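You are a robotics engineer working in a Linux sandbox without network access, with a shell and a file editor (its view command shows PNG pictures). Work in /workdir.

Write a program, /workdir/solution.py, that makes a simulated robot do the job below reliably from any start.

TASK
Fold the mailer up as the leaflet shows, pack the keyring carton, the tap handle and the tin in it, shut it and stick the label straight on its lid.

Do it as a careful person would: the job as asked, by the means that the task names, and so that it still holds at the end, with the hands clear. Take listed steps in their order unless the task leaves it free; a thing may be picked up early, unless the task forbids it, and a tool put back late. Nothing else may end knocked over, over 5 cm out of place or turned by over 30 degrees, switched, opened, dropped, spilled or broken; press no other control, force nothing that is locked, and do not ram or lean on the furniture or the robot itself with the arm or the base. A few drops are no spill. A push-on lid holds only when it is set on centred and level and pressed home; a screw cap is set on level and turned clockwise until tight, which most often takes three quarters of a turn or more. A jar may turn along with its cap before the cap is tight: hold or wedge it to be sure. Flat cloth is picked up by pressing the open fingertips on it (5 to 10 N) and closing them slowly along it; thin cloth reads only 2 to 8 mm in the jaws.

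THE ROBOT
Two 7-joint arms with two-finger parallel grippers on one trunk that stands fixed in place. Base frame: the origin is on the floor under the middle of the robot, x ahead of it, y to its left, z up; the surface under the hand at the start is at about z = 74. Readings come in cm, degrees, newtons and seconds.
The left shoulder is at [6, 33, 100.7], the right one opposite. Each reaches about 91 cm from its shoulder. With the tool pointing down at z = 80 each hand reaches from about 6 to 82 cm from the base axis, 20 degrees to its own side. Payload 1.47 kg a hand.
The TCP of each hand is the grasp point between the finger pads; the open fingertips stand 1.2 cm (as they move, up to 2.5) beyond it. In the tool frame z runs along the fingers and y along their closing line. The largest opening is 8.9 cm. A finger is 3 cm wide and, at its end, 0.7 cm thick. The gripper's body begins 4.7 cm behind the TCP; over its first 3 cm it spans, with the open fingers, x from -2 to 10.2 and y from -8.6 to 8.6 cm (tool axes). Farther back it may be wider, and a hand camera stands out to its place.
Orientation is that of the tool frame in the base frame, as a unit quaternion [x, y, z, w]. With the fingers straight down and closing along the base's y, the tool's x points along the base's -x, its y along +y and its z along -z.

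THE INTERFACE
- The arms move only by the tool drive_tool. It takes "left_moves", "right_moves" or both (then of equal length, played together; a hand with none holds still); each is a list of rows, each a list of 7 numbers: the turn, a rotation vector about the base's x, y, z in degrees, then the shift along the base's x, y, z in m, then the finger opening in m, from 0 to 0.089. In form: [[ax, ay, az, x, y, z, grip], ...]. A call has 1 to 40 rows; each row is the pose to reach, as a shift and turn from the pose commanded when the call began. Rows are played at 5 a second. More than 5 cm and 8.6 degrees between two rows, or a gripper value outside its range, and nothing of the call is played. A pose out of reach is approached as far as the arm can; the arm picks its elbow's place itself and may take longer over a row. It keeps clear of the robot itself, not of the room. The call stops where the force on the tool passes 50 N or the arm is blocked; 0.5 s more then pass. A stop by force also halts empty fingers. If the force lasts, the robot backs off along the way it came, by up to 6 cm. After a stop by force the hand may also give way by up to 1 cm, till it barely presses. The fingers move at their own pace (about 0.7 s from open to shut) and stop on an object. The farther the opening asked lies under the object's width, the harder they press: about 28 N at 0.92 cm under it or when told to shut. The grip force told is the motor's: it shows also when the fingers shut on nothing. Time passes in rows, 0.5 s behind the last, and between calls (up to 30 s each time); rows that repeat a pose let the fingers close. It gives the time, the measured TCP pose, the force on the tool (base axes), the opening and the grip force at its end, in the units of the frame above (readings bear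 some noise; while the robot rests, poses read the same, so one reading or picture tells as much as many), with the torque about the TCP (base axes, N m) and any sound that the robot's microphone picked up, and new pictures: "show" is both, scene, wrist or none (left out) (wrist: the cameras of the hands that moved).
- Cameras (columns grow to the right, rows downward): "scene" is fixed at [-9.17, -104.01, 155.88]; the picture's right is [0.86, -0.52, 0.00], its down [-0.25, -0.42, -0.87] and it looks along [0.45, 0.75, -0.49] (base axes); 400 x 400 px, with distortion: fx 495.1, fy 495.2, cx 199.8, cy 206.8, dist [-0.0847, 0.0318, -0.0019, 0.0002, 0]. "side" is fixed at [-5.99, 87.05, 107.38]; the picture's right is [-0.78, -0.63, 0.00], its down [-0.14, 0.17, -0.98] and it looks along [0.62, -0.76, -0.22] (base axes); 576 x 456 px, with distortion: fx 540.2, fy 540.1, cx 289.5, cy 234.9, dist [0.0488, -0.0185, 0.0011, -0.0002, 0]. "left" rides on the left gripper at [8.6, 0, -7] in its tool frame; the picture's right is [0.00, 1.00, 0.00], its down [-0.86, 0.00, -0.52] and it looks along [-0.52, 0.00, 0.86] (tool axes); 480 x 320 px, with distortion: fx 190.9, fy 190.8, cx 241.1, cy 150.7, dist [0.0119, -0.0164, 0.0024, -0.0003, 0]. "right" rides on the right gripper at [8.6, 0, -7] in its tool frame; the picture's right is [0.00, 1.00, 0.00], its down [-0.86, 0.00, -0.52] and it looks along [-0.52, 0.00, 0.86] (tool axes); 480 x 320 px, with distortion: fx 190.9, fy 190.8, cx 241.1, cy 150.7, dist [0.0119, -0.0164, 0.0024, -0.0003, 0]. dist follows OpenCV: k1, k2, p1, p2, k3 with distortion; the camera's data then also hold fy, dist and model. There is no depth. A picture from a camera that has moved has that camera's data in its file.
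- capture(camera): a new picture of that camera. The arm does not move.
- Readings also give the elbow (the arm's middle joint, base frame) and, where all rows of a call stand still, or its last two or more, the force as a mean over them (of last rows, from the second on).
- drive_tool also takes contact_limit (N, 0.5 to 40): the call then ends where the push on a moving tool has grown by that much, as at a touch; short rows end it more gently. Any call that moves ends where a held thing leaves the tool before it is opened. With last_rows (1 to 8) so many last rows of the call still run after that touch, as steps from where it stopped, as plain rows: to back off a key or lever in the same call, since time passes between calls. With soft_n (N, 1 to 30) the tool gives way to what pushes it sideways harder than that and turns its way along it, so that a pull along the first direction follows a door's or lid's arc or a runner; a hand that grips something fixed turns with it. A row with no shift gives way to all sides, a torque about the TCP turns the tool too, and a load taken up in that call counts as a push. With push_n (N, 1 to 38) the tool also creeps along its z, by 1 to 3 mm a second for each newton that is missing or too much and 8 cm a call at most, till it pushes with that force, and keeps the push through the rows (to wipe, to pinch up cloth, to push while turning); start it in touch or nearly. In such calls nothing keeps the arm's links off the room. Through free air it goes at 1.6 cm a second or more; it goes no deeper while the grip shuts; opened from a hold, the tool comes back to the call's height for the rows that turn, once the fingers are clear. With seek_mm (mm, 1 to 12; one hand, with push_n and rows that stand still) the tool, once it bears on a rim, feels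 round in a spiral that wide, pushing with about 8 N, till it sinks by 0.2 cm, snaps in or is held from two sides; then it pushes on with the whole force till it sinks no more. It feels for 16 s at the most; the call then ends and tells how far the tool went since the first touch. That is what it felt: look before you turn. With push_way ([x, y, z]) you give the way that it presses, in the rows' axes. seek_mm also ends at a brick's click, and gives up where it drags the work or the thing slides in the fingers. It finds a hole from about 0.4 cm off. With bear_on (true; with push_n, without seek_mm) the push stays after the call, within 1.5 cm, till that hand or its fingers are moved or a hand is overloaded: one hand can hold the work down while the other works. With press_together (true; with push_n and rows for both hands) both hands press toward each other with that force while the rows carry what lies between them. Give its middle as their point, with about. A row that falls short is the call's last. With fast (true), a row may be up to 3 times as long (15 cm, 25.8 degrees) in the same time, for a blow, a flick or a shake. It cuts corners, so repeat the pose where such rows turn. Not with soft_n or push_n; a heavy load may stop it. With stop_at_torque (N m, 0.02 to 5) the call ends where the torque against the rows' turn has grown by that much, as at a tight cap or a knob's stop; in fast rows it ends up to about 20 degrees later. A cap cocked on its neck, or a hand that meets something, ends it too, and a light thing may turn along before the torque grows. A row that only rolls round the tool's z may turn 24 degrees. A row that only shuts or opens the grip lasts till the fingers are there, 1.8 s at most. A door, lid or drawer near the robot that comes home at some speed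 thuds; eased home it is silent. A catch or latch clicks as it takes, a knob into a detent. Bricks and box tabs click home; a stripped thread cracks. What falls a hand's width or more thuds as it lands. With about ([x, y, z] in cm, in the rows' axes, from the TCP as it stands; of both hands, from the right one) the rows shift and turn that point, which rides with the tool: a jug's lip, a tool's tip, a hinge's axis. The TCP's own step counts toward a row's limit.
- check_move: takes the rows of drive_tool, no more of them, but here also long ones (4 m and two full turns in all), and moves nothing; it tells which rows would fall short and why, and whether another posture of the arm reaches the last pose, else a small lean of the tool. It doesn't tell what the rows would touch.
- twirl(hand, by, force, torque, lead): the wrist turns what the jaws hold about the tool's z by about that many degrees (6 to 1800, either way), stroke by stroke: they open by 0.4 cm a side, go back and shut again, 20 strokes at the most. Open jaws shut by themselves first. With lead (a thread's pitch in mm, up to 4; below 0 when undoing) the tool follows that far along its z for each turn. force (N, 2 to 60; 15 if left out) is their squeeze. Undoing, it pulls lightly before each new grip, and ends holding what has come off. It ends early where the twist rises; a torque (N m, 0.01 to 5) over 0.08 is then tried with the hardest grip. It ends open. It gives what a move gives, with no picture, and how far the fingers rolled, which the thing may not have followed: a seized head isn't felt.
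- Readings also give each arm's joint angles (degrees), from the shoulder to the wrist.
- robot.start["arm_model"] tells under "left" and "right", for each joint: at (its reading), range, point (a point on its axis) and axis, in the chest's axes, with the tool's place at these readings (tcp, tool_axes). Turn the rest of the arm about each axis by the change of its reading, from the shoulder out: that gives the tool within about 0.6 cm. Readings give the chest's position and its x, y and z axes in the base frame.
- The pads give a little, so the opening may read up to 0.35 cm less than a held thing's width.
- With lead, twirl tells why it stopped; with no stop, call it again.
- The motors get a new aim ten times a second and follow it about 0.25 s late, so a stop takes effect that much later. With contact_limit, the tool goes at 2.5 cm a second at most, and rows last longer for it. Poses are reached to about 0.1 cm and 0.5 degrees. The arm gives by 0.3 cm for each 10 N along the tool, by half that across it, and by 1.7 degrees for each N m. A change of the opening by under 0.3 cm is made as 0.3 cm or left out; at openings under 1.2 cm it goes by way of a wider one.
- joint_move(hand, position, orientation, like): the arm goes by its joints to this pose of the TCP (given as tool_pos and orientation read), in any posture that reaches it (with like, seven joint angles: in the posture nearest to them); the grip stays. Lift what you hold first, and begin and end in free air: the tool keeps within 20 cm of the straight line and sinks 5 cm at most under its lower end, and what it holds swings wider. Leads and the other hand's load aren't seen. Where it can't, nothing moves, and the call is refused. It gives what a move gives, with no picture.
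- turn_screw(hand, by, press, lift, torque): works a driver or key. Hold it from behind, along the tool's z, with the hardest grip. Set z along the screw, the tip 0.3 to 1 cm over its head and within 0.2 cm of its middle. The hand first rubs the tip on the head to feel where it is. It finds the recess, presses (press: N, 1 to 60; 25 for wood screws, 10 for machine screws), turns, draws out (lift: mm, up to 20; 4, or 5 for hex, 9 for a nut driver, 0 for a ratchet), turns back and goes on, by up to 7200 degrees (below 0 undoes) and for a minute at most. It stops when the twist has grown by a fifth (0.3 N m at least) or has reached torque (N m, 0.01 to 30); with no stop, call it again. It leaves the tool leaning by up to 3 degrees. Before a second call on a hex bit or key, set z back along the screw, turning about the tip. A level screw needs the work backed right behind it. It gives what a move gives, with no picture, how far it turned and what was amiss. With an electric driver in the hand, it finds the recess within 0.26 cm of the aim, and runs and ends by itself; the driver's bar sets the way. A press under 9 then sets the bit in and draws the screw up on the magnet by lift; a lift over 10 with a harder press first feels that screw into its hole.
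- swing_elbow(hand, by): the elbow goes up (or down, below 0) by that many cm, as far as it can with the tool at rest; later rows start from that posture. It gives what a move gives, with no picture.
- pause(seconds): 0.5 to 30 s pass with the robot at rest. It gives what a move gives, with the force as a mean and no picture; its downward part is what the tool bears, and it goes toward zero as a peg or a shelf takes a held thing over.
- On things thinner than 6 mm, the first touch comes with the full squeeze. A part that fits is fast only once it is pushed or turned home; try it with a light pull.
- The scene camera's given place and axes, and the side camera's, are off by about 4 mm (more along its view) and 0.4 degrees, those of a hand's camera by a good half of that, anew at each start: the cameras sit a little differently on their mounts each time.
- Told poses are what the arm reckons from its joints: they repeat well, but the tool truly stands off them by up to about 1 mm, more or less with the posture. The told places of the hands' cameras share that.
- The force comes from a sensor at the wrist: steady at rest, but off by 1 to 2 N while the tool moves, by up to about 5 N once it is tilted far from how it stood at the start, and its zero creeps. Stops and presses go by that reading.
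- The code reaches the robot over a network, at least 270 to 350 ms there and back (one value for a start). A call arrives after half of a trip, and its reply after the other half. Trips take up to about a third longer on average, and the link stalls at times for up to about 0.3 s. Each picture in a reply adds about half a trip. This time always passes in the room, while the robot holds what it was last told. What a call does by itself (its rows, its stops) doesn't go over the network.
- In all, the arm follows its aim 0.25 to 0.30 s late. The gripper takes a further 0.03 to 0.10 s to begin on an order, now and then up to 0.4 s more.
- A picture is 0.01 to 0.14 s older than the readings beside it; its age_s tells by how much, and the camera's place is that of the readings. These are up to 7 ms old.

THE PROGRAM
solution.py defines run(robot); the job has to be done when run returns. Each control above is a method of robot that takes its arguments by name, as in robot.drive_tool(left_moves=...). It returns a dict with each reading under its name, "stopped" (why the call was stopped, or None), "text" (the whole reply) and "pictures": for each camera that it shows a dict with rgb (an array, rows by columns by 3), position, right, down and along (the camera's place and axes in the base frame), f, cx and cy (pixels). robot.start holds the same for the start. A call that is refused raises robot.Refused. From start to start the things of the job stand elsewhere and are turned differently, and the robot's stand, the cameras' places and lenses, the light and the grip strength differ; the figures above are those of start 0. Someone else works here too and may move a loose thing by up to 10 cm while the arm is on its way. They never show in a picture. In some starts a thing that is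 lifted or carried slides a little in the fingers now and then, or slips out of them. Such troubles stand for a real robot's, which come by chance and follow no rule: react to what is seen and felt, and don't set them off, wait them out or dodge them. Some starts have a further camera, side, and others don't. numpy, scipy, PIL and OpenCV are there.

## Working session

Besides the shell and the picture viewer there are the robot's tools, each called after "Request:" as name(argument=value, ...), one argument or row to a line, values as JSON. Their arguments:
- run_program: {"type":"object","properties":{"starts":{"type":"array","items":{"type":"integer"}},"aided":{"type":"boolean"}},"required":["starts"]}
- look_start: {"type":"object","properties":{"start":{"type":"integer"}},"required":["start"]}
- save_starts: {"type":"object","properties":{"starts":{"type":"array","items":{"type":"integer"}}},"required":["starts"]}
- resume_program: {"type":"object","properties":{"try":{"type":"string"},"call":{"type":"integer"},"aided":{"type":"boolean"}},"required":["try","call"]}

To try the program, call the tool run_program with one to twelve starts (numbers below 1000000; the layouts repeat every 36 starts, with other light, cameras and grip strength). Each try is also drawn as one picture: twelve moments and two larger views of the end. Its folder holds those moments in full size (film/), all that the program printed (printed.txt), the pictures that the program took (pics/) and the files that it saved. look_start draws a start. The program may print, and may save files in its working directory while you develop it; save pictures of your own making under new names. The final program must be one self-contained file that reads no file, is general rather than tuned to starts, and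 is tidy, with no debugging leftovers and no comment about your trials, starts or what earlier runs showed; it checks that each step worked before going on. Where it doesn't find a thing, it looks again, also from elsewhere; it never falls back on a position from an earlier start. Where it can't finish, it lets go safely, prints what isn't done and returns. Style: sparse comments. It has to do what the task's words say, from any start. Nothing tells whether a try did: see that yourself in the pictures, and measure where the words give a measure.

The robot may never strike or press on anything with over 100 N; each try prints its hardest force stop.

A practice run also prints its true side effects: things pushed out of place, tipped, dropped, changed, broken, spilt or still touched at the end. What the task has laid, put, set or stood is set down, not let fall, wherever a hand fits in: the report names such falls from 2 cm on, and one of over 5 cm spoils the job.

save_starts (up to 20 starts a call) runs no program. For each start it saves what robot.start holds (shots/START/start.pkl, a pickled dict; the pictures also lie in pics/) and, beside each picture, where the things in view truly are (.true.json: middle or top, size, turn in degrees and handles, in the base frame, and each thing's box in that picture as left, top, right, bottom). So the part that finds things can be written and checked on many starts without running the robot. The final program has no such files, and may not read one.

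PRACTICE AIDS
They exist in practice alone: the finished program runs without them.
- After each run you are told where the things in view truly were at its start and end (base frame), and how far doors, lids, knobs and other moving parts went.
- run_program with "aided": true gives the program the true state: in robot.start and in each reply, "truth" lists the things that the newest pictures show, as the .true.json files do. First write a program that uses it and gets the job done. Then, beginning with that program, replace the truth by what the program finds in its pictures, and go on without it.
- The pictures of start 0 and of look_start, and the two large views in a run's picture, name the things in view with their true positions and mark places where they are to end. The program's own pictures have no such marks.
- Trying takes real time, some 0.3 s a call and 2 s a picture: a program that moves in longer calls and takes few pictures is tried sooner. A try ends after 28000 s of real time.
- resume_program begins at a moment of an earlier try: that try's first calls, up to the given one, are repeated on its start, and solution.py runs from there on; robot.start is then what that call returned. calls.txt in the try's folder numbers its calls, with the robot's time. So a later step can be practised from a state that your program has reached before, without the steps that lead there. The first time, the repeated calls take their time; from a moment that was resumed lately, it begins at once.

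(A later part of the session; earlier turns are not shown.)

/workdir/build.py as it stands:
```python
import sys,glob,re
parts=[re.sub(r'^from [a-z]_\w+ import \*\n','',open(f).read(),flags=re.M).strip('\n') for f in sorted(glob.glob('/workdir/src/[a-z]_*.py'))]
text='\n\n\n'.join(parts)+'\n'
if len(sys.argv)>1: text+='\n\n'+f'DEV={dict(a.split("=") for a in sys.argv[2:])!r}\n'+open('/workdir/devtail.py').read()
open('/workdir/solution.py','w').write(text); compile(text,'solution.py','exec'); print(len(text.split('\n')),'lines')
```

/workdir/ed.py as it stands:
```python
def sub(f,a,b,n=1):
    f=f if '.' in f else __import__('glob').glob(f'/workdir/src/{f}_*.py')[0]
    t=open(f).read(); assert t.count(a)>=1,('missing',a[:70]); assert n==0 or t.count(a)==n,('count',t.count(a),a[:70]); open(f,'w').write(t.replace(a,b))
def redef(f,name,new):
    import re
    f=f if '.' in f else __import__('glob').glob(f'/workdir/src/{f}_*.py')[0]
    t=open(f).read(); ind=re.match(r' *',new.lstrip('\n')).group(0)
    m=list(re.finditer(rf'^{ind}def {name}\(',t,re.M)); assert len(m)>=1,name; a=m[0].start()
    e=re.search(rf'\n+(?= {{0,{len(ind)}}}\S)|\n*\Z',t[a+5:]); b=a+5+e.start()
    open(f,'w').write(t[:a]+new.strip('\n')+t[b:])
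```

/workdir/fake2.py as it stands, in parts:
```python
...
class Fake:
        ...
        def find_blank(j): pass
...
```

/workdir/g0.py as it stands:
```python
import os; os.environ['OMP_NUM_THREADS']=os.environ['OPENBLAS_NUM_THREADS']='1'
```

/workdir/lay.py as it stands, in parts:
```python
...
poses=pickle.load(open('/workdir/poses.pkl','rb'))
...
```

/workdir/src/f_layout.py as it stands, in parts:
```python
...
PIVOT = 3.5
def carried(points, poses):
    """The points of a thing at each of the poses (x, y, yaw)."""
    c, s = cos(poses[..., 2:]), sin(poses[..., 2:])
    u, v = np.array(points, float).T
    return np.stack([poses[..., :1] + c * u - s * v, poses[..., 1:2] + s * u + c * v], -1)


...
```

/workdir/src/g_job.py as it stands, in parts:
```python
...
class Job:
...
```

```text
truly, at the start (base frame, cm): mailer middle [40.2, 6.9, 74.1], turned -119.0 degrees; keyring carton middle [59.7, 43.7, 74.8], turned 33.0 degrees; mailer inside top [40.5, 6.7, 74.3], turned -119.0 degrees; tap handle middle [65.8, 30.8, 74.9], turned -15.0 degrees; tin middle [34.0, 43.7, 74.9], turned 114.0 degrees; label middle [51.2, -27.4, 81.6], turned -65.0 degrees; mailer back wall middle [47.7, 2.8, 74.1], turned to -0.0 degrees (shut 90.0, open 0.0); mailer lid middle [55.1, -1.2, 74.1], turned to -0.0 degrees (shut 90.0, open 0.0); mailer right lid wing middle [49.9, -10.5, 74.1], turned to 0.0 degrees (shut 90.0, open 0.0); mailer right back ear middle [42.2, -7.0, 74.1], turned to 0.0 degrees (shut 90.0, open 0.0); mailer tuck flap middle [62.1, -5.0, 74.1], turned to -0.0 degrees (shut 90.0, open 0.0); mailer left lid wing middle [60.1, 8.3, 74.1], turned to 0.0 degrees (shut 90.0, open 0.0); mailer left back ear middle [53.0, 12.8, 74.1], turned to 0.0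 degrees (shut 90.0, open 0.0); mailer right outer wall middle [34.1, -4.3, 74.1], turned to -0.0 degrees (shut 90.0, open 0.0); mailer left outer wall middle [46.3, 18.1, 74.1], turned to -0.0 degrees (shut 90.0, open 0.0); mailer right wall top middle [32.3, -7.6, 74.1], turned to -0.0 degrees (shut 90.0, open 0.0)
truly, at the end (base frame, cm): mailer middle [40.2, 6.9, 74.1], turned -119.0 degrees; keyring carton middle [59.7, 43.7, 74.8], turned 33.0 degrees; mailer inside top [40.5, 6.7, 74.3], turned -119.0 degrees; tap handle middle [65.8, 30.8, 74.9], turned -15.0 degrees; tin middle [34.0, 43.7, 74.9], turned 114.0 degrees; label middle [51.2, -27.4, 81.6], turned -65.0 degrees; label feeder middle [56.7, -24.8, 77.7], turned -65.0 degrees; mailer right lid wing middle [49.9, -10.5, 74.1], turned to 0.0 degrees (shut 90.0, open 0.0); mailer right back ear middle [42.2, -7.0, 74.1], turned to 0.0 degrees (shut 90.0, open 0.0); mailer left inner wall middle [49.8, 24.6, 74.1], turned to -0.0 degrees (shut 90.0, open 0.0); mailer left wall top middle [48.1, 21.4, 74.1], turned to -0.0 degrees (shut 90.0, open 0.0); mailer tuck flap middle [62.1, -5.0, 74.1], turned to -0.0 degrees (shut 90.0, open 0.0); mailer left outer wall middle [46.3, 18.1, 74.1], turned to -0.0 degrees (shut 90.0, open 0.0); mailer right inner wall middle [30.6, -10.8, 74.1], turned to -0.0 degrees (shut 90.0, open 0.0); mailer lid middle [55.1, -1.2, 74.1], turned to -0.0 degrees (shut 90.0, open 0.0); mailer left back ear middle [53.0, 12.8, 74.1], turned to 0.0 degrees (shut 90.0, open 0.0)
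truly, parts that move: mailer back wall turns from 90 (shut) to 0 (open) degrees: -0 at the start, -0 to -0 on the way, -0 at the end; mailer lid turns from 90 (shut) to 0 (open) degrees: -0 at the start, -0 to -0 on the way, -0 at the end; mailer right lid wing turns from 90 (shut) to 0 (open) degrees: 0 at the start, 0 to 0 on the way, 0 at the end; mailer right back ear turns from 90 (shut) to 0 (open) degrees: 0 at the start, 0 to 0 on the way, 0 at the end; mailer tuck flap turns from 90 (shut) to 0 (open) degrees: -0 at the start, -0 to -0 on the way, -0 at the end; mailer left lid wing turns from 90 (shut) to 0 (open) degrees: 0 at the start, 0 to 0 on the way, 0 at the end; mailer left back ear turns from 90 (shut) to 0 (open) degrees: 0 at the start, 0 to 0 on the way, 0 at the end; mailer right outer wall turns from 90 (shut) to 0 (open) degrees: -0 at the start, -0 to -0 on the way, -0 at the end
33 wall 03:53:55

start 11: the program ran to its end; ended at 44 s after 24 calls; force stops 0; side effects: none; picture: runs/059_start11/film.png
truly, at the start (base frame, cm): mailer middle [41.1, 7.0, 74.1], turned -99.0 degrees; keyring carton middle [61.5, 28.3, 74.8], turned -3.0 degrees; mailer inside top [41.5, 6.9, 74.3], turned -99.0 degrees; tap handle middle [46.3, 40.0, 74.9], turned 150.0 degrees; tin middle [46.9, 51.6, 74.9], turned 59.0 degrees; label middle [51.4, -24.9, 81.6], turned -122.0 degrees; mailer right outer wall middle [39.2, -5.6, 74.1], turned to -0.0 degrees (shut 90.0, open 0.0); mailer right wall top middle [38.6, -9.3, 74.1], turned to -0.0 degrees (shut 90.0, open 0.0); mailer right front ear middle [31.1, -2.8, 74.1], turned to -0.0 degrees (shut 90.0, open 0.0); mailer right inner wall middle [38.1, -12.9, 74.1],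 turned to -0.0 degrees (shut 90.0, open 0.0); mailer right back ear middle [47.7, -5.4, 74.1], turned to 0.0 degrees (shut 90.0, open 0.0); mailer front wall middle [32.7, 8.3, 74.1], turned to 0.0 degrees (shut 90.0, open 0.0); mailer back wall middle [49.6, 5.7, 74.1], turned to -0.0 degrees (shut 90.0, open 0.0); mailer right lid wing middle [56.2, -6.1, 74.1], turned to 0.0 degrees (shut 90.0, open 0.0); mailer left inner wall middle [44.2, 26.9, 74.1], turned to -0.0 degrees (shut 90.0, open 0.0); mailer lid middle [57.9, 4.4, 74.1], turned to -0.0 degrees (shut 90.0, open 0.0)
truly, at the end (base frame, cm): mailer middle [41.1, 7.0, 74.1], turned -99.0 degrees; keyring carton middle [61.5, 28.3, 74.8], turned -3.0 degrees; mailer inside top [41.5, 6.9, 74.3], turned -99.0 degrees; tap handle middle [46.3, 40.0, 74.9], turned 150.0 degrees; tin middle [46.9, 51.6, 74.9], turned 59.0 degrees; label middle [51.4, -24.9, 81.6], turned -122.0 degrees; label feeder middle [56.5, -28.1, 77.7], turned -122.0 degrees; mailer right inner wall middle [38.1, -12.9, 74.1], turned to -0.0 degrees (shut 90.0, open 0.0); mailer right lid wing middle [56.2, -6.1, 74.1], turned to 0.0 degrees (shut 90.0, open 0.0); mailer right back ear middle [47.7, -5.4, 74.1], turned to 0.0 degrees (shut 90.0, open 0.0); mailer right wall top middle [38.6, -9.3, 74.1], turned to -0.0 degrees (shut 90.0, open 0.0); mailer right outer wall middle [39.2, -5.6, 74.1], turned to -0.0 degrees (shut 90.0, open 0.0); mailer left inner wall middle [44.2, 26.9, 74.1], turned to -0.0 degrees (shut 90.0, open 0.0); mailer left wall top middle [43.6, 23.3, 74.1], turned to -0.0 degrees (shut 90.0, open 0.0); mailer left back ear middle [51.1, 16.9, 74.1], turned to 0.0 degrees (shut 90.0, open 0.0); mailer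 left outer wall middle [43.1, 19.6, 74.1], turned to -0.0 degrees (shut 90.0, open 0.0)
truly, parts that move: mailer right outer wall turns from 90 (shut) to 0 (open) degrees: -0 at the start, -0 to -0 on the way, -0 at the end; mailer right wall top turns from 90 (shut) to 0 (open) degrees: -0 at the start, -0 to -0 on the way, -0 at the end; mailer right front ear turns from 90 (shut) to 0 (open) degrees: -0 at the start, -0 to -0 on the way, -0 at the end; mailer right inner wall turns from 90 (shut) to 0 (open) degrees: -0 at the start, -0 to -0 on the way, -0 at the end; mailer right back ear turns from 90 (shut) to 0 (open) degrees: 0 at the start, 0 to 0 on the way, 0 at the end; mailer front wall turns from 90 (shut) to 0 (open) degrees: 0 at the start, 0 to 0 on the way, 0 at the end; mailer back wall turns from 90 (shut) to 0 (open) degrees: -0 at the start, -0 to -0 on the way, -0 at the end; mailer right lid wing turns from 90 (shut) to 0 (open) degrees: 0 at the start, 0 to 0 on the way, 0 at the end
43 wall 03:54:27

start 12: the program ran to its end; ended at 30 s after 18 calls; force stops 0; side effects: none; picture: runs/059_start12/film.png
truly, at the start (base frame, cm): mailer middle [49.4, -3.7, 74.1], turned -103.0 degrees; keyring carton middle [63.5, 31.7, 74.8], turned 89.0 degrees; mailer inside top [49.8, -3.8, 74.3], turned -103.0 degrees; tap handle middle [31.6, 21.3, 74.9], turned -103.0 degrees; tin middle [49.2, 30.5, 74.9], turned -37.0 degrees; label middle [44.8, -36.4, 81.6], turned -104.0 degrees; mailer right outer wall middle [46.4, -16.1, 74.1], turned to -0.0 degrees (shut 90.0, open 0.0); mailer right front ear middle [38.6, -12.7, 74.1], turned to -0.0 degrees (shut 90.0, open 0.0); mailer front wall middle [41.1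, -1.7, 74.1], turned to 0.0 degrees (shut 90.0, open 0.0); mailer right wall top middle [45.6, -19.7, 74.1], turned to -0.0 degrees (shut 90.0, open 0.0); mailer right back ear middle [54.9, -16.6, 74.1], turned to 0.0 degrees (shut 90.0, open 0.0); mailer left inner wall middle [54.0, 15.9, 74.1], turned to -0.0 degrees (shut 90.0, open 0.0); mailer back wall middle [57.7, -5.6, 74.1], turned to -0.0 degrees (shut 90.0, open 0.0); mailer right inner wall middle [44.7, -23.2, 74.1], turned to -0.0 degrees (shut 90.0, open 0.0); mailer left wall top middle [53.2, 12.4, 74.1], turned to -0.0 degrees (shut 90.0, open 0.0); mailer left front ear middle [43.8, 9.2, 74.1], turned to -0.0 degrees (shut 90.0, open 0.0)
truly, at the end (base frame, cm): mailer middle [49.4, -3.7, 74.1], turned -103.0 degrees; keyring carton middle [63.5, 31.7, 74.8], turned 89.0 degrees; mailer inside top [49.8, -3.8, 74.3], turned -103.0 degrees; tap handle middle [31.6, 21.3, 74.9], turned -103.0 degrees; tin middle [49.2, 30.5, 74.9], turned -37.0 degrees; label middle [44.8, -36.4, 81.6], turned -104.0 degrees; label feeder middle [50.7, -37.8, 77.7], turned -104.0 degrees; mailer right inner wall middle [44.7, -23.2, 74.1], turned to -0.0 degrees (shut 90.0, open 0.0); mailer right wall top middle [45.6, -19.7, 74.1], turned to -0.0 degrees (shut 90.0, open 0.0); mailer right outer wall middle [46.4, -16.1, 74.1], turned to -0.0 degrees (shut 90.0, open 0.0); mailer right back ear middle [54.9, -16.6, 74.1], turned to 0.0 degrees (shut 90.0, open 0.0); mailer right front ear middle [38.6, -12.7, 74.1], turned to -0.0 degrees (shut 90.0, open 0.0); mailer left inner wall middle [54.0, 15.9, 74.1], turned to -0.0 degrees (shut 90.0, open 0.0); mailer right lid wing middle [63.3, -18.0, 74.1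], turned to 0.0 degrees (shut 90.0, open 0.0); mailer left wall top middle [53.2, 12.4, 74.1], turned to -0.0 degrees (shut 90.0, open 0.0); mailer left outer wall middle [52.3, 8.7, 74.1], turned to -0.0 degrees (shut 90.0, open 0.0)
truly, parts that move: mailer right outer wall turns from 90 (shut) to 0 (open) degrees: -0 at the start, -0 to -0 on the way, -0 at the end; mailer right front ear turns from 90 (shut) to 0 (open) degrees: -0 at the start, -0 to -0 on the way, -0 at the end; mailer front wall turns from 90 (shut) to 0 (open) degrees: 0 at the start, 0 to 0 on the way, 0 at the end; mailer right wall top turns from 90 (shut) to 0 (open) degrees: -0 at the start, -0 to -0 on the way, -0 at the end; mailer right back ear turns from 90 (shut) to 0 (open) degrees: 0 at the start, 0 to 0 on the way, 0 at the end; mailer left inner wall turns from 90 (shut) to 0 (open) degrees: -0 at the start, -0 to -0 on the way, -0 at the end; mailer back wall turns from 90 (shut) to 0 (open) degrees: -0 at the start, -0 to -0 on the way, -0 at the end; mailer right inner wall turns from 90 (shut) to 0 (open) degrees: -0 at the start, -0 to -0 on the way, -0 at the end
29 wall 03:54:13

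start 15: the program ran to its end; ended at 31 s after 18 calls; force stops 0; side effects: none; picture: runs/059_start15/film.png
truly, at the start (base frame, cm): mailer middle [47.0, 2.5, 74.1], turned -91.0 degrees; keyring carton middle [62.4, 24.8, 74.8], turned -9.0 degrees; mailer inside top [47.4, 2.5, 74.3], turned -91.0 degrees; tap handle middle [35.5, 32.9, 74.9], turned -113.0 degrees; tin middle [51.9, 33.7, 74.9], turned 73.0 degrees; label middle [41.0, -33.7, 81.6], turned -58.0 degrees; mailer right front ear middle [38.4, -8.6, 74.1], turned to -0.0 degrees (shut 90.0, open 0.0); mailer right outer wall middle [46.7, -10.3, 74.1], turned to -0.0 degrees (shut 90.0, open 0.0); mailer right wall top middle [46.7, -14.0, 74.1], turned to -0.0 degrees (shut 90.0, open 0.0); mailer right inner wall middle [46.6, -17.7, 74.1], turned to -0.0 degrees (shut 90.0, open 0.0); mailer left inner wall middle [47.5, 22.6, 74.1], turned to -0.0 degrees (shut 90.0, open 0.0); mailer left wall top middle [47.4, 18.9, 74.1], turned to -0.0 degrees (shut 90.0, open 0.0); mailer left front ear middle [38.9, 13.9, 74.1], turned to -0.0 degrees (shut 90.0, open 0.0); mailer front wall middle [38.5, 2.7, 74.1], turned to 0.0 degrees (shut 90.0, open 0.0); label feeder middle [46.2, -30.5, 77.7], turned -58.0 degrees; mailer left outer wall middle [47.3, 15.2, 74.1], turned to -0.0 degrees (shut 90.0, open 0.0)
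truly, at the end (base frame, cm): mailer middle [47.0, 2.5, 74.1], turned -91.0 degrees; keyring carton middle [62.4, 24.8, 74.8], turned -9.0 degrees; mailer inside top [47.4, 2.5, 74.3], turned -91.0 degrees; tap handle middle [35.5, 32.9, 74.9], turned -113.0 degrees; tin middle [51.9, 33.7, 74.9], turned 73.0 degrees; label middle [41.0, -33.7, 81.6], turned -58.0 degrees; label feeder middle [46.2, -30.5, 77.7], turned -58.0 degrees; mailer right inner wall middle [46.6, -17.7, 74.1], turned to -0.0 degrees (shut 90.0, open 0.0); mailer right wall top middle [46.7, -14.0, 74.1], turned to -0.0 degrees (shut 90.0, open 0.0); mailer right outer wall middle [46.7, -10.3, 74.1], turned to -0.0 degrees (shut 90.0, open 0.0); mailer left inner wall middle [47.5, 22.6, 74.1], turned to -0.0 degrees (shut 90.0, open 0.0); mailer left wall top middle [47.4, 18.9, 74.1], turned to -0.0 degrees (shut 90.0, open 0.0); mailer right front ear middle [38.4, -8.6, 74.1], turned to -0.0 degrees (shut 90.0, open 0.0); mailer left outer wall middle [47.3, 15.2, 74.1], turned to -0.0 degrees (shut 90.0, open 0.0); mailer left back ear middle [55.7, 13.5, 74.1], turned to 0.0 degrees (shut 90.0, open 0.0); mailer right back ear middle [55.2, -9.0, 74.1], turned to 0.0 degrees (shut 90.0, open 0.0)
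truly, parts that move: mailer right front ear turns from 90 (shut) to 0 (open) degrees: -0 at the start, -0 to -0 on the way, -0 at the end; mailer right outer wall turns from 90 (shut) to 0 (open) degrees: -0 at the start, -0 to -0 on the way, -0 at the end; mailer right wall top turns from 90 (shut) to 0 (open) degrees: -0 at the start, -0 to -0 on the way, -0 at the end; mailer right inner wall turns from 90 (shut) to 0 (open) degrees: -0 at the start, -0 to -0 on the way, -0 at the end; mailer left inner wall turns from 90 (shut) to 0 (open) degrees: -0 at the start, -0 to -0 on the way, -0 at the end; mailer left wall top turns from 90 (shut) to 0 (open) degrees: -0 at the start, -0 to -0 on the way, -0 at the end; mailer left front ear turns from 90 (shut) to 0 (open) degrees: -0 at the start, -0 to -0 on the way, -0 at the end; mailer front wall turns from 90 (shut) to 0 (open) degrees: 0 at the start, 0 to 0 on the way, 0 at the end
30 wall 03:53:23

start 16: the program ran to its end; ended at 33 s after 18 calls; force stops 0; side effects: none; picture: runs/059_start16/film.png
truly, at the start (base frame, cm): mailer middle [50.2, 0.1, 74.1], turned -47.0 degrees; keyring carton middle [73.6, 27.9, 74.8], turned 82.0 degrees; mailer inside top [50.5, 0.4, 74.3], turned -47.0 degrees; tap handle middle [57.6, 43.0, 74.9], turned -43.0 degrees; tin middle [44.3, 34.0, 74.9], turned 143.0 degrees; label middle [40.6, -26.4, 81.6], turned -106.0 degrees; mailer left lid wing middle [55.3, 19.5, 74.1], turned to 0.0 degrees (shut 90.0, open 0.0); mailer left back ear middle [48.7, 14.1, 74.1], turned to 0.0 degrees (shut 90.0, open 0.0); mailer left inner wall middle [36.5, 14.9, 74.1], turned to -0.0 degrees (shut 90.0, open 0.0); mailer left wall top middle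 [39.0, 12.2, 74.1], turned to -0.0 degrees (shut 90.0, open 0.0); mailer left outer wall middle [41.6, 9.5, 74.1], turned to -0.0 degrees (shut 90.0, open 0.0); label feeder middle [46.5, -28.1, 77.7], turned -106.0 degrees; mailer right front ear middle [51.7, -13.8, 74.1], turned to -0.0 degrees (shut 90.0, open 0.0); mailer front wall middle [44.0, -5.7, 74.1], turned to 0.0 degrees (shut 90.0, open 0.0); mailer lid middle [62.7, 11.6, 74.1], turned to -0.0 degrees (shut 90.0, open 0.0); mailer back wall middle [56.5, 6.0, 74.1], turned to -0.0 degrees (shut 90.0, open 0.0)
truly, at the end (base frame, cm): mailer middle [50.2, 0.1, 74.1], turned -47.0 degrees; keyring carton middle [73.6, 27.9, 74.8], turned 82.0 degrees; mailer inside top [50.5, 0.4, 74.3], turned -47.0 degrees; tap handle middle [57.6, 43.0, 74.9], turned -43.0 degrees; tin middle [44.3, 34.0, 74.9], turned 143.0 degrees; label middle [40.6, -26.4, 81.6], turned -106.0 degrees; label feeder middle [46.5, -28.1, 77.7], turned -106.0 degrees; mailer right front ear middle [51.7, -13.8, 74.1], turned to -0.0 degrees (shut 90.0, open 0.0); mailer front wall middle [44.0, -5.7, 74.1], turned to 0.0 degrees (shut 90.0, open 0.0); mailer left lid wing middle [55.3, 19.5, 74.1], turned to 0.0 degrees (shut 90.0, open 0.0); mailer right outer wall middle [58.9, -9.2, 74.1], turned to -0.0 degrees (shut 90.0, open 0.0); mailer right wall top middle [61.4, -12.0, 74.1], turned to -0.0 degrees (shut 90.0, open 0.0); mailer right inner wall middle [63.9, -14.6, 74.1], turned to -0.0 degrees (shut 90.0, open 0.0); mailer left back ear middle [48.7, 14.1, 74.1], turned to 0.0 degrees (shut 90.0, open 0.0); mailer lid middle [62.7, 11.6, 74.1], turned to -0.0 degrees (shut 90.0, open 0.0); mailer left front ear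 middle [36.4, 2.7, 74.1], turned to -0.0 degrees (shut 90.0, open 0.0)
truly, parts that move: mailer left lid wing turns from 90 (shut) to 0 (open) degrees: 0 at the start, 0 to 0 on the way, 0 at the end; mailer left back ear turns from 90 (shut) to 0 (open) degrees: 0 at the start, 0 to 0 on the way, 0 at the end; mailer left inner wall turns from 90 (shut) to 0 (open) degrees: -0 at the start, -0 to -0 on the way, -0 at the end; mailer left wall top turns from 90 (shut) to 0 (open) degrees: -0 at the start, -0 to -0 on the way, -0 at the end; mailer left outer wall turns from 90 (shut) to 0 (open) degrees: -0 at the start, -0 to -0 on the way, -0 at the end; mailer right front ear turns from 90 (shut) to 0 (open) degrees: -0 at the start, -0 to -0 on the way, -0 at the end; mailer front wall turns from 90 (shut) to 0 (open) degrees: 0 at the start, 0 to 0 on the way, 0 at the end; mailer lid turns from 90 (shut) to 0 (open) degrees: -0 at the start, -0 to -0 on the way, -0 at the end
32 wall 03:53:56

start 18: the program ran to its end; ended at 30 s after 18 calls; force stops 0; side effects: none; picture: runs/059_start18/film.png
truly, at the start (base frame, cm): mailer middle [43.9, 7.9, 74.1], turned -75.0 degrees; keyring carton middle [60.9, 45.2, 74.8], turned -44.0 degrees; mailer inside top [44.3, 8.0, 74.3], turned -75.0 degrees; tap handle middle [42.2, 46.8, 74.9], turned -79.0 degrees; tin middle [51.5, 33.9, 74.9], turned -31.0 degrees; label middle [56.8, -15.5, 81.6], turned -106.0 degrees; mailer right outer wall middle [47.2, -4.4, 74.1], turned to -0.0 degrees (shut 90.0, open 0.0); mailer right wall top middle [48.2, -8.0, 74.1], turned to -0.0 degrees (shut 90.0, open 0.0); mailer right back ear middle [55.0, -0.8, 74.1], turned to 0.0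 degrees (shut 90.0, open 0.0); mailer left inner wall middle [38.6, 27.3, 74.1], turned to -0.0 degrees (shut 90.0, open 0.0); mailer right front ear middle [38.7, -5.2, 74.1], turned to -0.0 degrees (shut 90.0, open 0.0); mailer back wall middle [52.1, 10.1, 74.1], turned to -0.0 degrees (shut 90.0, open 0.0); mailer left wall top middle [39.5, 23.8, 74.1], turned to -0.0 degrees (shut 90.0, open 0.0); mailer front wall middle [35.7, 5.6, 74.1], turned to 0.0 degrees (shut 90.0, open 0.0); mailer right inner wall middle [49.2, -11.6, 74.1], turned to -0.0 degrees (shut 90.0, open 0.0); mailer left outer wall middle [40.5, 20.2, 74.1], turned to -0.0 degrees (shut 90.0, open 0.0)
truly, at the end (base frame, cm): mailer middle [43.9, 7.9, 74.1], turned -75.0 degrees; keyring carton middle [60.9, 45.2, 74.8], turned -44.0 degrees; mailer inside top [44.3, 8.0, 74.3], turned -75.0 degrees; tap handle middle [42.2, 46.8, 74.9], turned -79.0 degrees; tin middle [51.5, 33.9, 74.9], turned -31.0 degrees; label middle [56.8, -15.5, 81.6], turned -106.0 degrees; label feeder middle [62.6, -17.2, 77.7], turned -106.0 degrees; mailer right inner wall middle [49.2, -11.6, 74.1], turned to -0.0 degrees (shut 90.0, open 0.0); mailer right wall top middle [48.2, -8.0, 74.1], turned to -0.0 degrees (shut 90.0, open 0.0); mailer right outer wall middle [47.2, -4.4, 74.1], turned to -0.0 degrees (shut 90.0, open 0.0); mailer right back ear middle [55.0, -0.8, 74.1], turned to 0.0 degrees (shut 90.0, open 0.0); mailer right lid wing middle [63.0, 2.0, 74.1], turned to 0.0 degrees (shut 90.0, open 0.0); mailer right front ear middle [38.7, -5.2, 74.1], turned to -0.0 degrees (shut 90.0, open 0.0); mailer left back ear middle [49.0, 20.9, 74.1], turned to 0.0 degrees (shut 90.0, open 0.0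); mailer left lid wing middle [57.4, 22.6, 74.1], turned to 0.0 degrees (shut 90.0, open 0.0); mailer back wall middle [52.1, 10.1, 74.1], turned to -0.0 degrees (shut 90.0, open 0.0)
truly, parts that move: mailer right outer wall turns from 90 (shut) to 0 (open) degrees: -0 at the start, -0 to -0 on the way, -0 at the end; mailer right wall top turns from 90 (shut) to 0 (open) degrees: -0 at the start, -0 to -0 on the way, -0 at the end; mailer right back ear turns from 90 (shut) to 0 (open) degrees: 0 at the start, 0 to 0 on the way, 0 at the end; mailer left inner wall turns from 90 (shut) to 0 (open) degrees: -0 at the start, -0 to -0 on the way, -0 at the end; mailer right front ear turns from 90 (shut) to 0 (open) degrees: -0 at the start, -0 to -0 on the way, -0 at the end; mailer back wall turns from 90 (shut) to 0 (open) degrees: -0 at the start, -0 to -0 on the way, -0 at the end; mailer left wall top turns from 90 (shut) to 0 (open) degrees: -0 at the start, -0 to -0 on the way, -0 at the end; mailer front wall turns from 90 (shut) to 0 (open) degrees: 0 at the start, 0 to 0 on the way, 0 at the end
29 wall 03:53:51
```

```bash
cd /workdir; for d in runs/059_*; do echo $(grep wall $d/log.txt | cut -d' ' -f3) $(tail -1 $d/calls.txt | cut -d' ' -f2) $d; done | sort
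```

```text
03:52:42 03:53:23 30.3 runs/059_start15
03:52:43 03:53:23 30.9 runs/059_start6
03:52:43 03:53:25 33.1 runs/059_start5
03:52:43 03:53:40 42.7 runs/059_start2
03:53:08 03:53:51 29.7 runs/059_start18
03:53:09 03:53:52 29.4 runs/059_start4
03:53:10 03:53:55 33.0 runs/059_start10
03:53:10 03:53:56 32.3 runs/059_start16
03:53:34 03:54:15 30.5 runs/059_start8
03:53:35 03:54:13 29.3 runs/059_start12
03:53:35 03:54:27 43.2 runs/059_start11
03:53:37 03:54:25 35.4 runs/059_start7
```

```bash
cd /workdir
for d in runs/059_*; do echo "${d#*_}" $(grep -v wall $d/log.txt | grep "fit_item\|BLANK\|GOAL\|label\|Trouble\|Error" | sed -E 's/^[0-9]+ +//; s/fit_item (keyring |tap )?//; s/@[-0-9.,]+ //; s/off //; s/BLANK \[[^]]*\] err/B/; s/GOAL.*edge/e/; s/-0\.0/0/g; s/0\.([0-9])/.\1/g' | tr '\n' '|'); done | cut -c1-330
```

```text
start10 B [0, .2, .5]|label 1.40 -.4,.2,-1|label .66 .4,-.2,5|e 26.0|carton -.1,.1,-3 .42|tin -.1,.2,0 .88|handle 0,.2,-0 .92|label 1.41 -.4,.2,-1|label -.1,.2,-0 1.00|
start11 B [-.1, .1, .3]|label 1.44 -.4,.1,2|label .50 .8,-.3,20|tin 0,.3,0 .63|tin -.1,.1,0 .94|e 25.75|carton -.3,.1,1 .38|tin -.1,.1,0 .85|handle -.1,.0,0 .94|label 1.42 -.4,.1,2|label -.2,.1,0 1.00|
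start12 B [.3, 0, .1]|label 1.27 -.1,.8,14|label .21 23.5,11.2,74|e 26.25|carton .1,-.1,1 .39|tin .1,.0,0 .83|handle .0,0,0 .99|label 1.40 .1,.1,2|label .3,.0,1 1.00|
start15 B [.0, .2, .2]|label 1.43 -.2,.5,-2|label .65 -.2,.5,4|e 26.0|carton -.1,.2,-0 .51|tin .1,.3,0 .88|handle .1,.1,-0 .96|label 1.42 -.2,.2,-2|label .1,.2,-0 1.00|
start16 B [.1, -.1, .1]|label 1.45 .0,.0,4|label .75 .0,.0,4|e 31.0|carton .0,-.1,-1 .43|tin .1,.1,0 .92|handle .1,-.1,1 .92|label 1.43 .0,.0,4|label .1,.0,1 1.00|
start18 B [.0, -.1, .2]|label 1.29 -.4,-.1,-2|label 1.28 -.4,-.1,-2|e 26.0|carton -.2,0,-0 .47|tin -.1,0,0 .83|handle -.1,-.1,0 .93|label 1.34 -.1,.4,-2|label -.1,.0,-1 1.00|
start2 B [.2, .2, .2]|label 1.39 -.2,.0,4|label .55 .6,1.6,-8|e 26.25|carton .1,.2,-1 .75|tin .3,.3,0 .58|tin .2,.3,0 .94|handle .2,.1,-0 .94|label 1.41 .0,.0,4|label .2,.2,-0 .99|
start4 B [-.2, -.2, .0]|label 1.36 -.5,.2,0|label .40 4.4,-.2,36|e 3.75|carton -.1,-.2,-4 .41|tin -.2,-.2,0 .85|handle -.1,-.2,-0 .92|label 1.45 -.5,0,0|label -.3,-.1,0 .99|
start5 B [.1, .2, -.1]|label 1.21 .2,.3,0|label 1.17 .2,.3,0|e 31.0|carton -.1,.1,-0 .55|tin .1,.1,0 .85|handle .1,.0,0 .93|label 1.29 0,.3,0|label .1,.2,0 1.00|
start6 B [.1, 0, .1]|label 1.21 -.2,-.1,-1|label 1.18 .2,-.1,5|e 4.75|carton .0,-.2,2 .53|tin .3,.0,0 .56|handle -.1,-.2,0 .94|label 1.38 -.2,.1,-1|label .0,0,-0 1.00|
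start7 B [.1, 0, .2]|label .84 -.9,15.3,-90|label .52 -4.5,55.7,-30|label .87 -1.4,1.8,0|label 1.40 -.5,.5,0|label 0,-.1,0 1.00|label 1.38 -.3,-.1,0|label .1,-.1,0 1.00|e 41.0|carton .1,-.1,-1 .82|tin .1,.0,0 .85|handle .1,-.1,-0 .94|label 1.39 -.2,-.1,0|label .1,-.1,0 1.00|
start8 B [.1, .1, .0]|label 1.31 .2,.3,-1|label 1.04 .2,.3,5|e 31.0|carton .0,-.1,0 .37|tin .0,.1,0 .88|handle 0,-.1,-1 .97|label 1.38 -.3,.3,-1|label 0,.2,0 1.00|
```

```bash
cd /workdir
python3 build.py dev items=0 pics=1 snap=tuck_flap,catch_lid,press_lid,lay_label,leave_label && timeout 500 python3 fake2.py 3 9 2>&1 | tail -12 | cut -c1-200
```

```text
1904 lines
3 T1340 jm36 cpu25 ("Stopped, because the mailer couldn't be brought within reach. Not done: folding the mailer, packing, shutting the lid, labelling.",) {}
9 T1090 jm26 cpu28 ("Stopped, because the mailer couldn't be brought within reach. Not done: folding the mailer, packing, shutting the lid, labelling.",) {'beginR': (1, 'fast')}
```

```bash
cd /workdir && cat fake2.py
```

```text
import g0
from lay import *
import g_job
from g_job import *
import t5
class Fake:
    class Refused(Exception): pass
    def __init__(f,start):
        f.start=pickle.load(open(f'/workdir/shots/{start}/start.pkl','rb')); r=f.start
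        f.ch={s:Chain(s,r['arm_model'][HAND[s]],r['chest position']) for s in HAND}
        f.q={s:np.array([r[HAND[s]+'_joint angles']],float) for s in HAND}
        f.p={s:(np.array(r[HAND[s]+'_tool_pos'],float),Rot.from_quat(r[HAND[s]+'_orientation']),8.9) for s in HAND}
        f.t=0; f.bad={}; f.jm=0; f.near={}
    def reply(f):
        r={'stopped':None,'text':'heard: click','clock':f.t,'pictures':{}}
        for s,h in HAND.items():
            r.update({h+'_tool_pos':f.p[s][0],h+'_orientation':f.p[s][1].as_quat(),h+'_opening':np.nan,h+'_ft_force':[np.nan]*3,h+'_joint angles':f.q[s][0]})
        return r
    def who(f):
        fr=sys._getframe(3); names=[]
        while fr: names.append(fr.f_code.co_name); fr=fr.f_back
        names=[n for n in names if n not in('go','send','together','prepare','attempt','held_work','pry','press','<lambda>','drive_tool')]
        return '<'.join(names[:3] if names[0] in('travel',) else names[:1])
    def put(f,s,pose):
        c=f.ch[s]; room=c.follow(f.q[s],[pose])[0]; q0=f.q[s][0]; f.q[s],ok,P=c.reach(f.q[s],pose); f.p[s]=pose; q=f.q[s][0]; P=P[0]
        if room<3: 
            m={**{f'j{i+1}':min(q[i]-c.limits[i,0],c.limits[i,1]-q[i]) for i in range(7)},'reach':90 if ok[0] else -90,'str':q[3]-30,'fast':35-np.abs(q-q0).max(),'ez':2*(P[3,2]-92),'ey':2*(s*P[3,1]-12),'wz':4*(P[5,2]-84.5)}
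            k=f.who()+'LR'[s<0]; f.bad[k]=min(f.bad.get(k,(99,)),(round(room),min(m,key=m.get)))
    def drive_tool(f,left_moves=None,right_moves=None,push_n=None,push_way=None,**kw):
        for s,w in ((1,left_moves),(-1,right_moves)):
          P=f.p[s]
          for r in w or []:
            extra=np.array(push_way)*0.8 if push_n else 0
            f.put(s,(P[0]+np.array(r[3:6])*100+extra,Rot.from_rotvec(np.radians(r[:3]))*P[1],r[6]*100))
        f.t+=0.9+0.2*len(left_moves or right_moves)
        return f.reply()
    def joint_move(f,hand,position,orientation,like):
        s=1 if hand=='left' else -1; pose=(np.array(position),Rot.from_quat(orientation),f.p[s][2])
        f.q[s]=f.ch[s].reach(np.array([like],float),pose,60)[0]; f.p[s]=pose; f.t+=3; f.jm+=1
        return f.reply()
def sim(st):
    B,I,L,xe=layout(st); R=Fake(st); t0=time.time()
    class J(Job):
        def survey(j):
            for s in HAND: j.travel(s,[(np.array([52,24*s,TABLE+38]),tool(s,0,90),0)]); j.go_home(s)
            j.state=np.r_[B.o[:2],B.yaw,np.zeros(16)]; j.items=dict(I); j.label=L; j.edge=xe
            return Layout(j.arms,xe,L,t5.leaflet(st,B,I))
        def seek(j,item): j.travel(1,[overhead(1,j.items[item].o)])
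        def seek_label(j): j.travel(-1,[overhead(-1,j.label.o)])
        def find_blank(j): pass
        def slid(j,item,turn): return 0,0
        def label_on_lid(j): return True
        def label_grasp(j): r=Job.label_grasp(j); out.append(r); return r
        def look(j,e=None):
            for c,a in (e or {}).items(): j.state[3+CREASES.index(c)]=a
    out=[]; g_job.Job=J; g_job.print=lambda *a: None if a[0].startswith('The mailer is') else out.append(a); run(R); g_job.Job=Job
    print(st,f'T{R.t:.0f} jm{R.jm} cpu{time.time()-t0:.0f}',*out,R.bad,flush=True)
if __name__=='__main__':
    for st in map(int,sys.argv[1:]): sim(st)
```

```bash
cd /workdir && python3 - <<'E'
from ed import *
sub('fake2.py',"        def find_blank(j): pass\n","""        def find_blank(j): pass
        def slide(j,poses,z,spots,*a):
            Job.slide(j,poses,z,spots,*a)
            if len(spots)==2 and z<76:
                p=poses[0]+0.7*(poses[-1]-poses[0]); j.state[:3]=*carried([(-PIVOT,0)],p)[0],p[2]; out.append('S')
""")
E
(timeout 550 python3 fake2.py 3 9 14 35 0 24 2>&1 | tail -12 | cut -c1-250) & (timeout 550 python3 fake2.py 17 21 1 7 16 30 2>&1 | tail -12 | cut -c1-250); wait
```

```text
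17 T928 jm18 cpu17 S S S (30, 0) {}
21 T887 jm16 cpu16 S S (30, 0) {'stowL': (-2, 'ey'), 'let_goL': (-5, 'j7'), 'travel<go_home<let_goL': (-7, 'j7')}
1 T820 jm15 cpu12 S (15, 0) {}
7 T854 jm15 cpu14 S (45, 20) (45, 0) {}
16 T861 jm22 cpu14 S (15, 0) {}
30 T821 jm13 cpu13 S (30, 0) {}
3 T817 jm12 cpu14 S (30, 0) {}
9 T1046 jm17 cpu21 S S S S (30, 0) {}
14 T886 jm15 cpu15 S S S (30, 0) {}
35 T887 jm21 cpu16 S (88, 60) (88, 0) {}
0 T869 jm20 cpu15 S (30, 20) (30, 0) {'fold_back_earR': (2, 'j1')}
24 T820 jm17 cpu13 S (30, 0) {}
```

Request:
run_program(
  starts=[9,14,17,21,35,3,0,24,1,7,16,30],
  aided=true,
)

```text
start 9: the program ran to its end; ended at 1137 s after 557 calls; force stops 1, the hardest at 50 N; side effects: none; picture: runs/060_start9/film.png
truly, at the start (base frame, cm): mailer middle [68.9, 0.5, 74.1], turned 110.0 degrees; keyring carton middle [74.9, 39.1, 74.8], turned -81.0 degrees; mailer inside top [68.5, 0.4, 74.3], turned 110.0 degrees; tap handle middle [55.7, 21.9, 74.9], turned 49.0 degrees; tin middle [55.7, 34.2, 74.9], turned 52.0 degrees; label middle [60.6, -31.8, 81.6], turned -76.0 degrees; mailer tuck flap middle [45.4, -7.9, 74.1], turned to -0.0 degrees (shut 90.0, open 0.0); mailer lid middle [52.9, -5.2, 74.1], turned to -0.0 degrees (shut 90.0, open 0.0); mailer left lid wing middle [56.6, -15.2, 74.1], turned to 0.0 degrees (shut 90.0, open 0.0); mailer back wall middle [60.8, -2.4, 74.1], turned to -0.0 degrees (shut 90.0, open 0.0); mailer right inner wall middle [62.1, 19.5, 74.1], turned to -0.0 degrees (shut 90.0, open 0.0); mailer right lid wing middle [49.4, 4.9, 74.1], turned to 0.0 degrees (shut 90.0, open 0.0); mailer left back ear middle [64.8, -12.9, 74.1], turned to 0.0 degrees (shut 90.0, open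 0.0); mailer right wall top middle [63.3, 16.0, 74.1], turned to -0.0 degrees (shut 90.0, open 0.0); mailer right back ear middle [57.2, 8.3, 74.1], turned to 0.0 degrees (shut 90.0, open 0.0); mailer right outer wall middle [64.6, 12.5, 74.1], turned to -0.0 degrees (shut 90.0, open 0.0)
truly, at the end (base frame, cm): mailer middle [53.6, 17.1, 74.1], turned -83.0 degrees; keyring carton middle [65.8, 46.2, 74.8], turned -81.0 degrees; mailer inside top [54.0, 17.2, 74.3], turned -83.0 degrees; tap handle middle [55.4, 43.0, 74.9], turned 16.0 degrees; tin middle [54.8, 52.2, 74.9], turned 52.0 degrees; label middle [60.6, -31.8, 81.6], turned -76.0 degrees; mailer left lid wing middle [57.4, 28.4, 85.9], turned to 0.9 degrees (shut 90.0, open 0.0); mailer right lid wing middle [60.2, 7.2, 85.9], turned to 0.5 degrees (shut 90.0, open 0.0); mailer right wall top middle [54.8, 8.2, 80.9], turned to 92.3 degrees (shut 90.0, open 0.0); mailer left front ear middle [49.6, 25.7, 77.4], turned to 88.5 degrees (shut 90.0, open 0.0); mailer right front ear middle [52.0, 7.8, 77.4], turned to 89.5 degrees (shut 90.0, open 0.0); mailer left inner wall middle [51.0, 37.1, 74.2], turned to 0.0 degrees (shut 90.0, open 0.0); mailer tuck flap middle [58.9, 17.8, 94.0], turned to 0.0 degrees (shut 90.0, open 0.0); mailer right outer wall middle [54.9, 7.9, 77.6], turned to 89.6 degrees (shut 90.0, open 0.0); mailer left wall top middle [51.5, 33.5, 74.2], turned to -0.1 degrees (shut 90.0, open 0.0); mailer right inner wall middle [54.8, 8.6, 77.6], turned to 87.1 degrees (shut 90.0, open 0.0)
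truly, parts that move: mailer tuck flap turns from 90 (shut) to 0 (open) degrees: -0 at the start, -0 to 0.4 on the way, 0 at the end; mailer lid turns from 90 (shut) to 0 (open) degrees: -0 at the start, -0.1 to 10.3 on the way, 0.3 at the end; mailer left lid wing turns from 90 (shut) to 0 (open) degrees: 0 at the start, 0 to 6.3 on the way, 0.9 at the end; mailer back wall turns from 90 (shut) to 0 (open) degrees: -0 at the start, -0.1 to 157 on the way, 89.3 at the end; mailer right inner wall turns from 90 (shut) to 0 (open) degrees: -0 at the start, -0.1 to 108.5 on the way, 87.1 at the end; mailer right lid wing turns from 90 (shut) to 0 (open) degrees: 0 at the start, 0 to 1.1 on the way, 0.5 at the end; mailer left back ear turns from 90 (shut) to 0 (open) degrees: 0 at the start, -58 to 164.2 on the way, 90.4 at the end; mailer right wall top turns from 90 (shut) to 0 (open) degrees: -0 at the start, -1.1 to 98.4 on the way, 92.3 at the end
1137 Stopped, because the crease ('inner', 1) doesn't stay bent. Not done: folding the mailer, packing, shutting the lid, labelling.

start 14: the program ran to its end; ended at 1329 s after 663 calls; force stops 4, the hardest at 50 N; side effects: none; picture: runs/060_start14/film.png
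truly, at the start (base frame, cm): mailer middle [60.3, -15.7, 74.1], turned 41.0 degrees; keyring carton middle [77.4, 22.9, 74.8], turned 8.0 degrees; mailer inside top [60.0, -15.4, 74.3], turned 41.0 degrees; tap handle middle [72.6, 10.0, 74.9], turned -169.0 degrees; tin middle [57.0, 21.7, 74.9], turned -34.0 degrees; label middle [56.0, -44.5, 81.6], turned -90.0 degrees; mailer tuck flap middle [44.1, 3.3, 74.1], turned to -0.0 degrees (shut 90.0, open 0.0); mailer right lid wing middle [57.4, 4.1, 74.1], turned to 0.0 degrees (shut 90.0, open 0.0); mailer lid middle [49.3, -2.8, 74.1], turned to -0.0 degrees (shut 90.0, open 0.0); mailer left back ear middle [46.3, -16.6, 74.1], turned to 0.0 degrees (shut 90.0, open 0.0); mailer left wall top middle [47.8, -26.4, 74.1], turned to -0.0 degrees (shut 90.0, open 0.0); mailer left inner wall middle [45.0, -28.8, 74.1], turned to -0.0 degrees (shut 90.0, open 0.0); mailer left outer wall middle [50.6, -24.0, 74.1], turned to -0.0 degrees (shut 90.0, open 0.0); mailer left lid wing middle [41.2, -9.8, 74.1], turned to 0.0 degrees (shut 90.0, open 0.0); mailer right back ear middle [63.4, -2.0, 74.1], turned to 0.0 degrees (shut 90.0, open 0.0); mailer back wall middle [54.7, -9.2, 74.1], turned to -0.0 degrees (shut 90.0, open 0.0)
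truly, at the end (base frame, cm): mailer middle [45.0, -5.5, 74.1], turned -92.0 degrees; keyring carton middle [45.6, -5.5, 75.1], turned -1.0 degrees; mailer inside top [45.4, -5.5, 74.3], turned -92.0 degrees; tap handle middle [43.2, -5.3, 78.7], turned -109.0 degrees; tin middle [44.6, -5.8, 76.9], turned -31.0 degrees; label middle [56.0, -44.5, 81.6], turned -90.0 degrees; mailer right lid wing middle [46.9, -13.7, 85.6], turned to 91.9 degrees (shut 90.0, open 0.0); mailer left lid wing middle [47.5, 2.5, 85.6], turned to 92.0 degrees (shut 90.0, open 0.0); mailer left wall top middle [45.3, 3.5, 80.9], turned to 92.6 degrees (shut 90.0, open 0.0); mailer right wall top middle [44.7, -14.5, 80.9], turned to 92.3 degrees (shut 90.0, open 0.0); mailer tuck flap middle [46.2, -5.6, 91.6], turned to 71.0 degrees (shut 90.0, open 0.0); mailer left front ear middle [42.5, 3.6, 77.4], turned to 89.5 degrees (shut 90.0, open 0.0); mailer right front ear middle [41.8, -14.4, 77.4], turned to 89.5 degrees (shut 90.0, open 0.0); mailer left outer wall middle [45.4, 3.8, 77.6], turned to 89.6 degrees (shut 90.0, open 0.0); mailer right outer wall middle [44.7, -14.9, 77.6], turned to 89.6 degrees (shut 90.0, open 0.0); mailer left inner wall middle [45.3, 3.1, 77.6], turned to 86.8 degrees (shut 90.0, open 0.0)
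truly, parts that move: mailer tuck flap turns from 90 (shut) to 0 (open) degrees: -0 at the start, -0 to 122.7 on the way, 71 at the end; mailer right lid wing turns from 90 (shut) to 0 (open) degrees: 0 at the start, 0 to 165.2 on the way, 91.9 at the end; mailer lid turns from 90 (shut) to 0 (open) degrees: -0 at the start, -3.3 to 16.5 on the way, 5 at the end; mailer left back ear turns from 90 (shut) to 0 (open) degrees: 0 at the start, -54.4 to 162 on the way, 89.5 at the end; mailer left wall top turns from 90 (shut) to 0 (open) degrees: -0 at the start, -1 to 98.4 on the way, 92.6 at the end; mailer left inner wall turns from 90 (shut) to 0 (open) degrees: -0 at the start, -0.1 to 109.6 on the way, 86.8 at the end; mailer left outer wall turns from 90 (shut) to 0 (open) degrees: -0 at the start, -0.4 to 90.4 on the way, 89.6 at the end; mailer left lid wing turns from 90 (shut) to 0 (open) degrees: 0 at the start, 0 to 167.8 on the way, 92 at the end
1329 Stopped, because the lid doesn't stay shut. Not done: shutting the lid, labelling.

start 17: the program ran to its end; ended at 978 s after 480 calls; force stops 8, the hardest at 50 N; side effects: none; picture: runs/060_start17/film.png
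truly, at the start (base frame, cm): mailer middle [59.8, 11.6, 74.1], turned 130.0 degrees; keyring carton middle [70.0, 35.8, 74.8], turned 107.0 degrees; mailer inside top [59.5, 11.3, 74.3], turned 130.0 degrees; tap handle middle [48.7, 38.3, 74.9], turned -14.0 degrees; tin middle [60.8, 41.9, 74.9], turned -84.0 degrees; label middle [45.9, -25.0, 81.6], turned -58.0 degrees; mailer lid middle [46.9, 0.6, 74.1], turned to -0.0 degrees (shut 90.0, open 0.0); mailer tuck flap middle [40.8, -4.6, 74.1], turned to -0.0 degrees (shut 90.0, open 0.0); mailer left lid wing middle [53.9, -7.5, 74.1], turned to 0.0 degrees (shut 90.0, open 0.0); mailer back wall middle [53.2, 6.0, 74.1], turned to -0.0 degrees (shut 90.0, open 0.0); mailer right lid wing middle [40.0, 8.7, 74.1], turned to 0.0 degrees (shut 90.0, open 0.0); mailer left back ear middle [60.7, -2.5, 74.1], turned to 0.0 degrees (shut 90.0, open 0.0); mailer right back ear middle [46.1, 14.7, 74.1], turned to 0.0 degrees (shut 90.0, open 0.0); label feeder middle [51.0, -21.8, 77.7], turned -58.0 degrees; mailer left outer wall middle [68.0, 1.9, 74.1], turned to -0.0 degrees (shut 90.0, open 0.0); mailer right outer wall middle [51.5, 21.3, 74.1], turned to -0.0 degrees (shut 90.0, open 0.0)
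truly, at the end (base frame, cm): mailer middle [47.9, 23.3, 74.1], turned -99.0 degrees; keyring carton middle [70.4, 36.1, 74.8], turned 101.0 degrees; mailer inside top [48.3, 23.2, 74.3], turned -99.0 degrees; tap handle middle [49.0, 52.3, 74.9], turned -16.0 degrees; tin middle [61.0, 44.9, 74.9], turned -84.0 degrees; label middle [45.9, -25.0, 81.5], turned -58.0 degrees; mailer right inner wall middle [46.1, 11.9, 81.4], turned to 71.7 degrees (shut 90.0, open 0.0); mailer right lid wing middle [52.2, 11.8, 85.8], turned to 12.1 degrees (shut 90.0, open 0.0); mailer left lid wing middle [55.7, 32.8, 85.8], turned to 10.9 degrees (shut 90.0, open 0.0); mailer right wall top middle [45.6, 9.2, 79.3], turned to 30.0 degrees (shut 90.0, open 0.0); mailer left front ear middle [43.5, 35.5, 77.2], turned to -0.9 degrees (shut 90.0, open 0.0); mailer right front ear middle [42.4, 15.1, 78.0], turned to 89.5 degrees (shut 90.0, open 0.0); mailer right outer wall middle [46.0, 11.7, 76.6], turned to 44.7 degrees (shut 90.0, open 0.0); mailer left inner wall middle [51.2, 43.2, 74.2], turned to 0.1 degrees (shut 90.0, open 0.0); mailer left wall top middle [50.6, 39.6, 74.2], turned to -0.0 degrees (shut 90.0, open 0.0); mailer tuck flap middle [54.9, 22.2, 93.8], turned to 0.3 degrees (shut 90.0, open 0.0)
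truly, parts that move: mailer lid turns from 90 (shut) to 0 (open) degrees: -0 at the start, -0.1 to 21.3 on the way, 6.6 at the end; mailer tuck flap turns from 90 (shut) to 0 (open) degrees: -0 at the start, -0 to 0.6 on the way, 0.3 at the end; mailer left lid wing turns from 90 (shut) to 0 (open) degrees: 0 at the start, 0 to 33.7 on the way, 10.9 at the end; mailer back wall turns from 90 (shut) to 0 (open) degrees: -0 at the start, -0.1 to 162.9 on the way, 80.2 at the end; mailer right lid wing turns from 90 (shut) to 0 (open) degrees: 0 at the start, -0.7 to 12.1 on the way, 12.1 at the end; mailer left back ear turns from 90 (shut) to 0 (open) degrees: 0 at the start, -78.8 to 165.8 on the way, 90.7 at the end; mailer right back ear turns from 90 (shut) to 0 (open) degrees: 0 at the start, -78.8 to 160.7 on the way, 88.8 at the end; mailer left outer wall turns from 90 (shut) to 0 (open) degrees: -0 at the start, -0 to 1.1 on the way, 0.2 at the end
977 Stopped, because the crease ('inner', -1) doesn't stay bent. Not done: folding the mailer, packing, shutting the lid, labelling.

start 21: the program ran to its end; ended at 1134 s after 571 calls; force stops 1, the hardest at 50 N; side effects: none; picture: runs/060_start21/film.png
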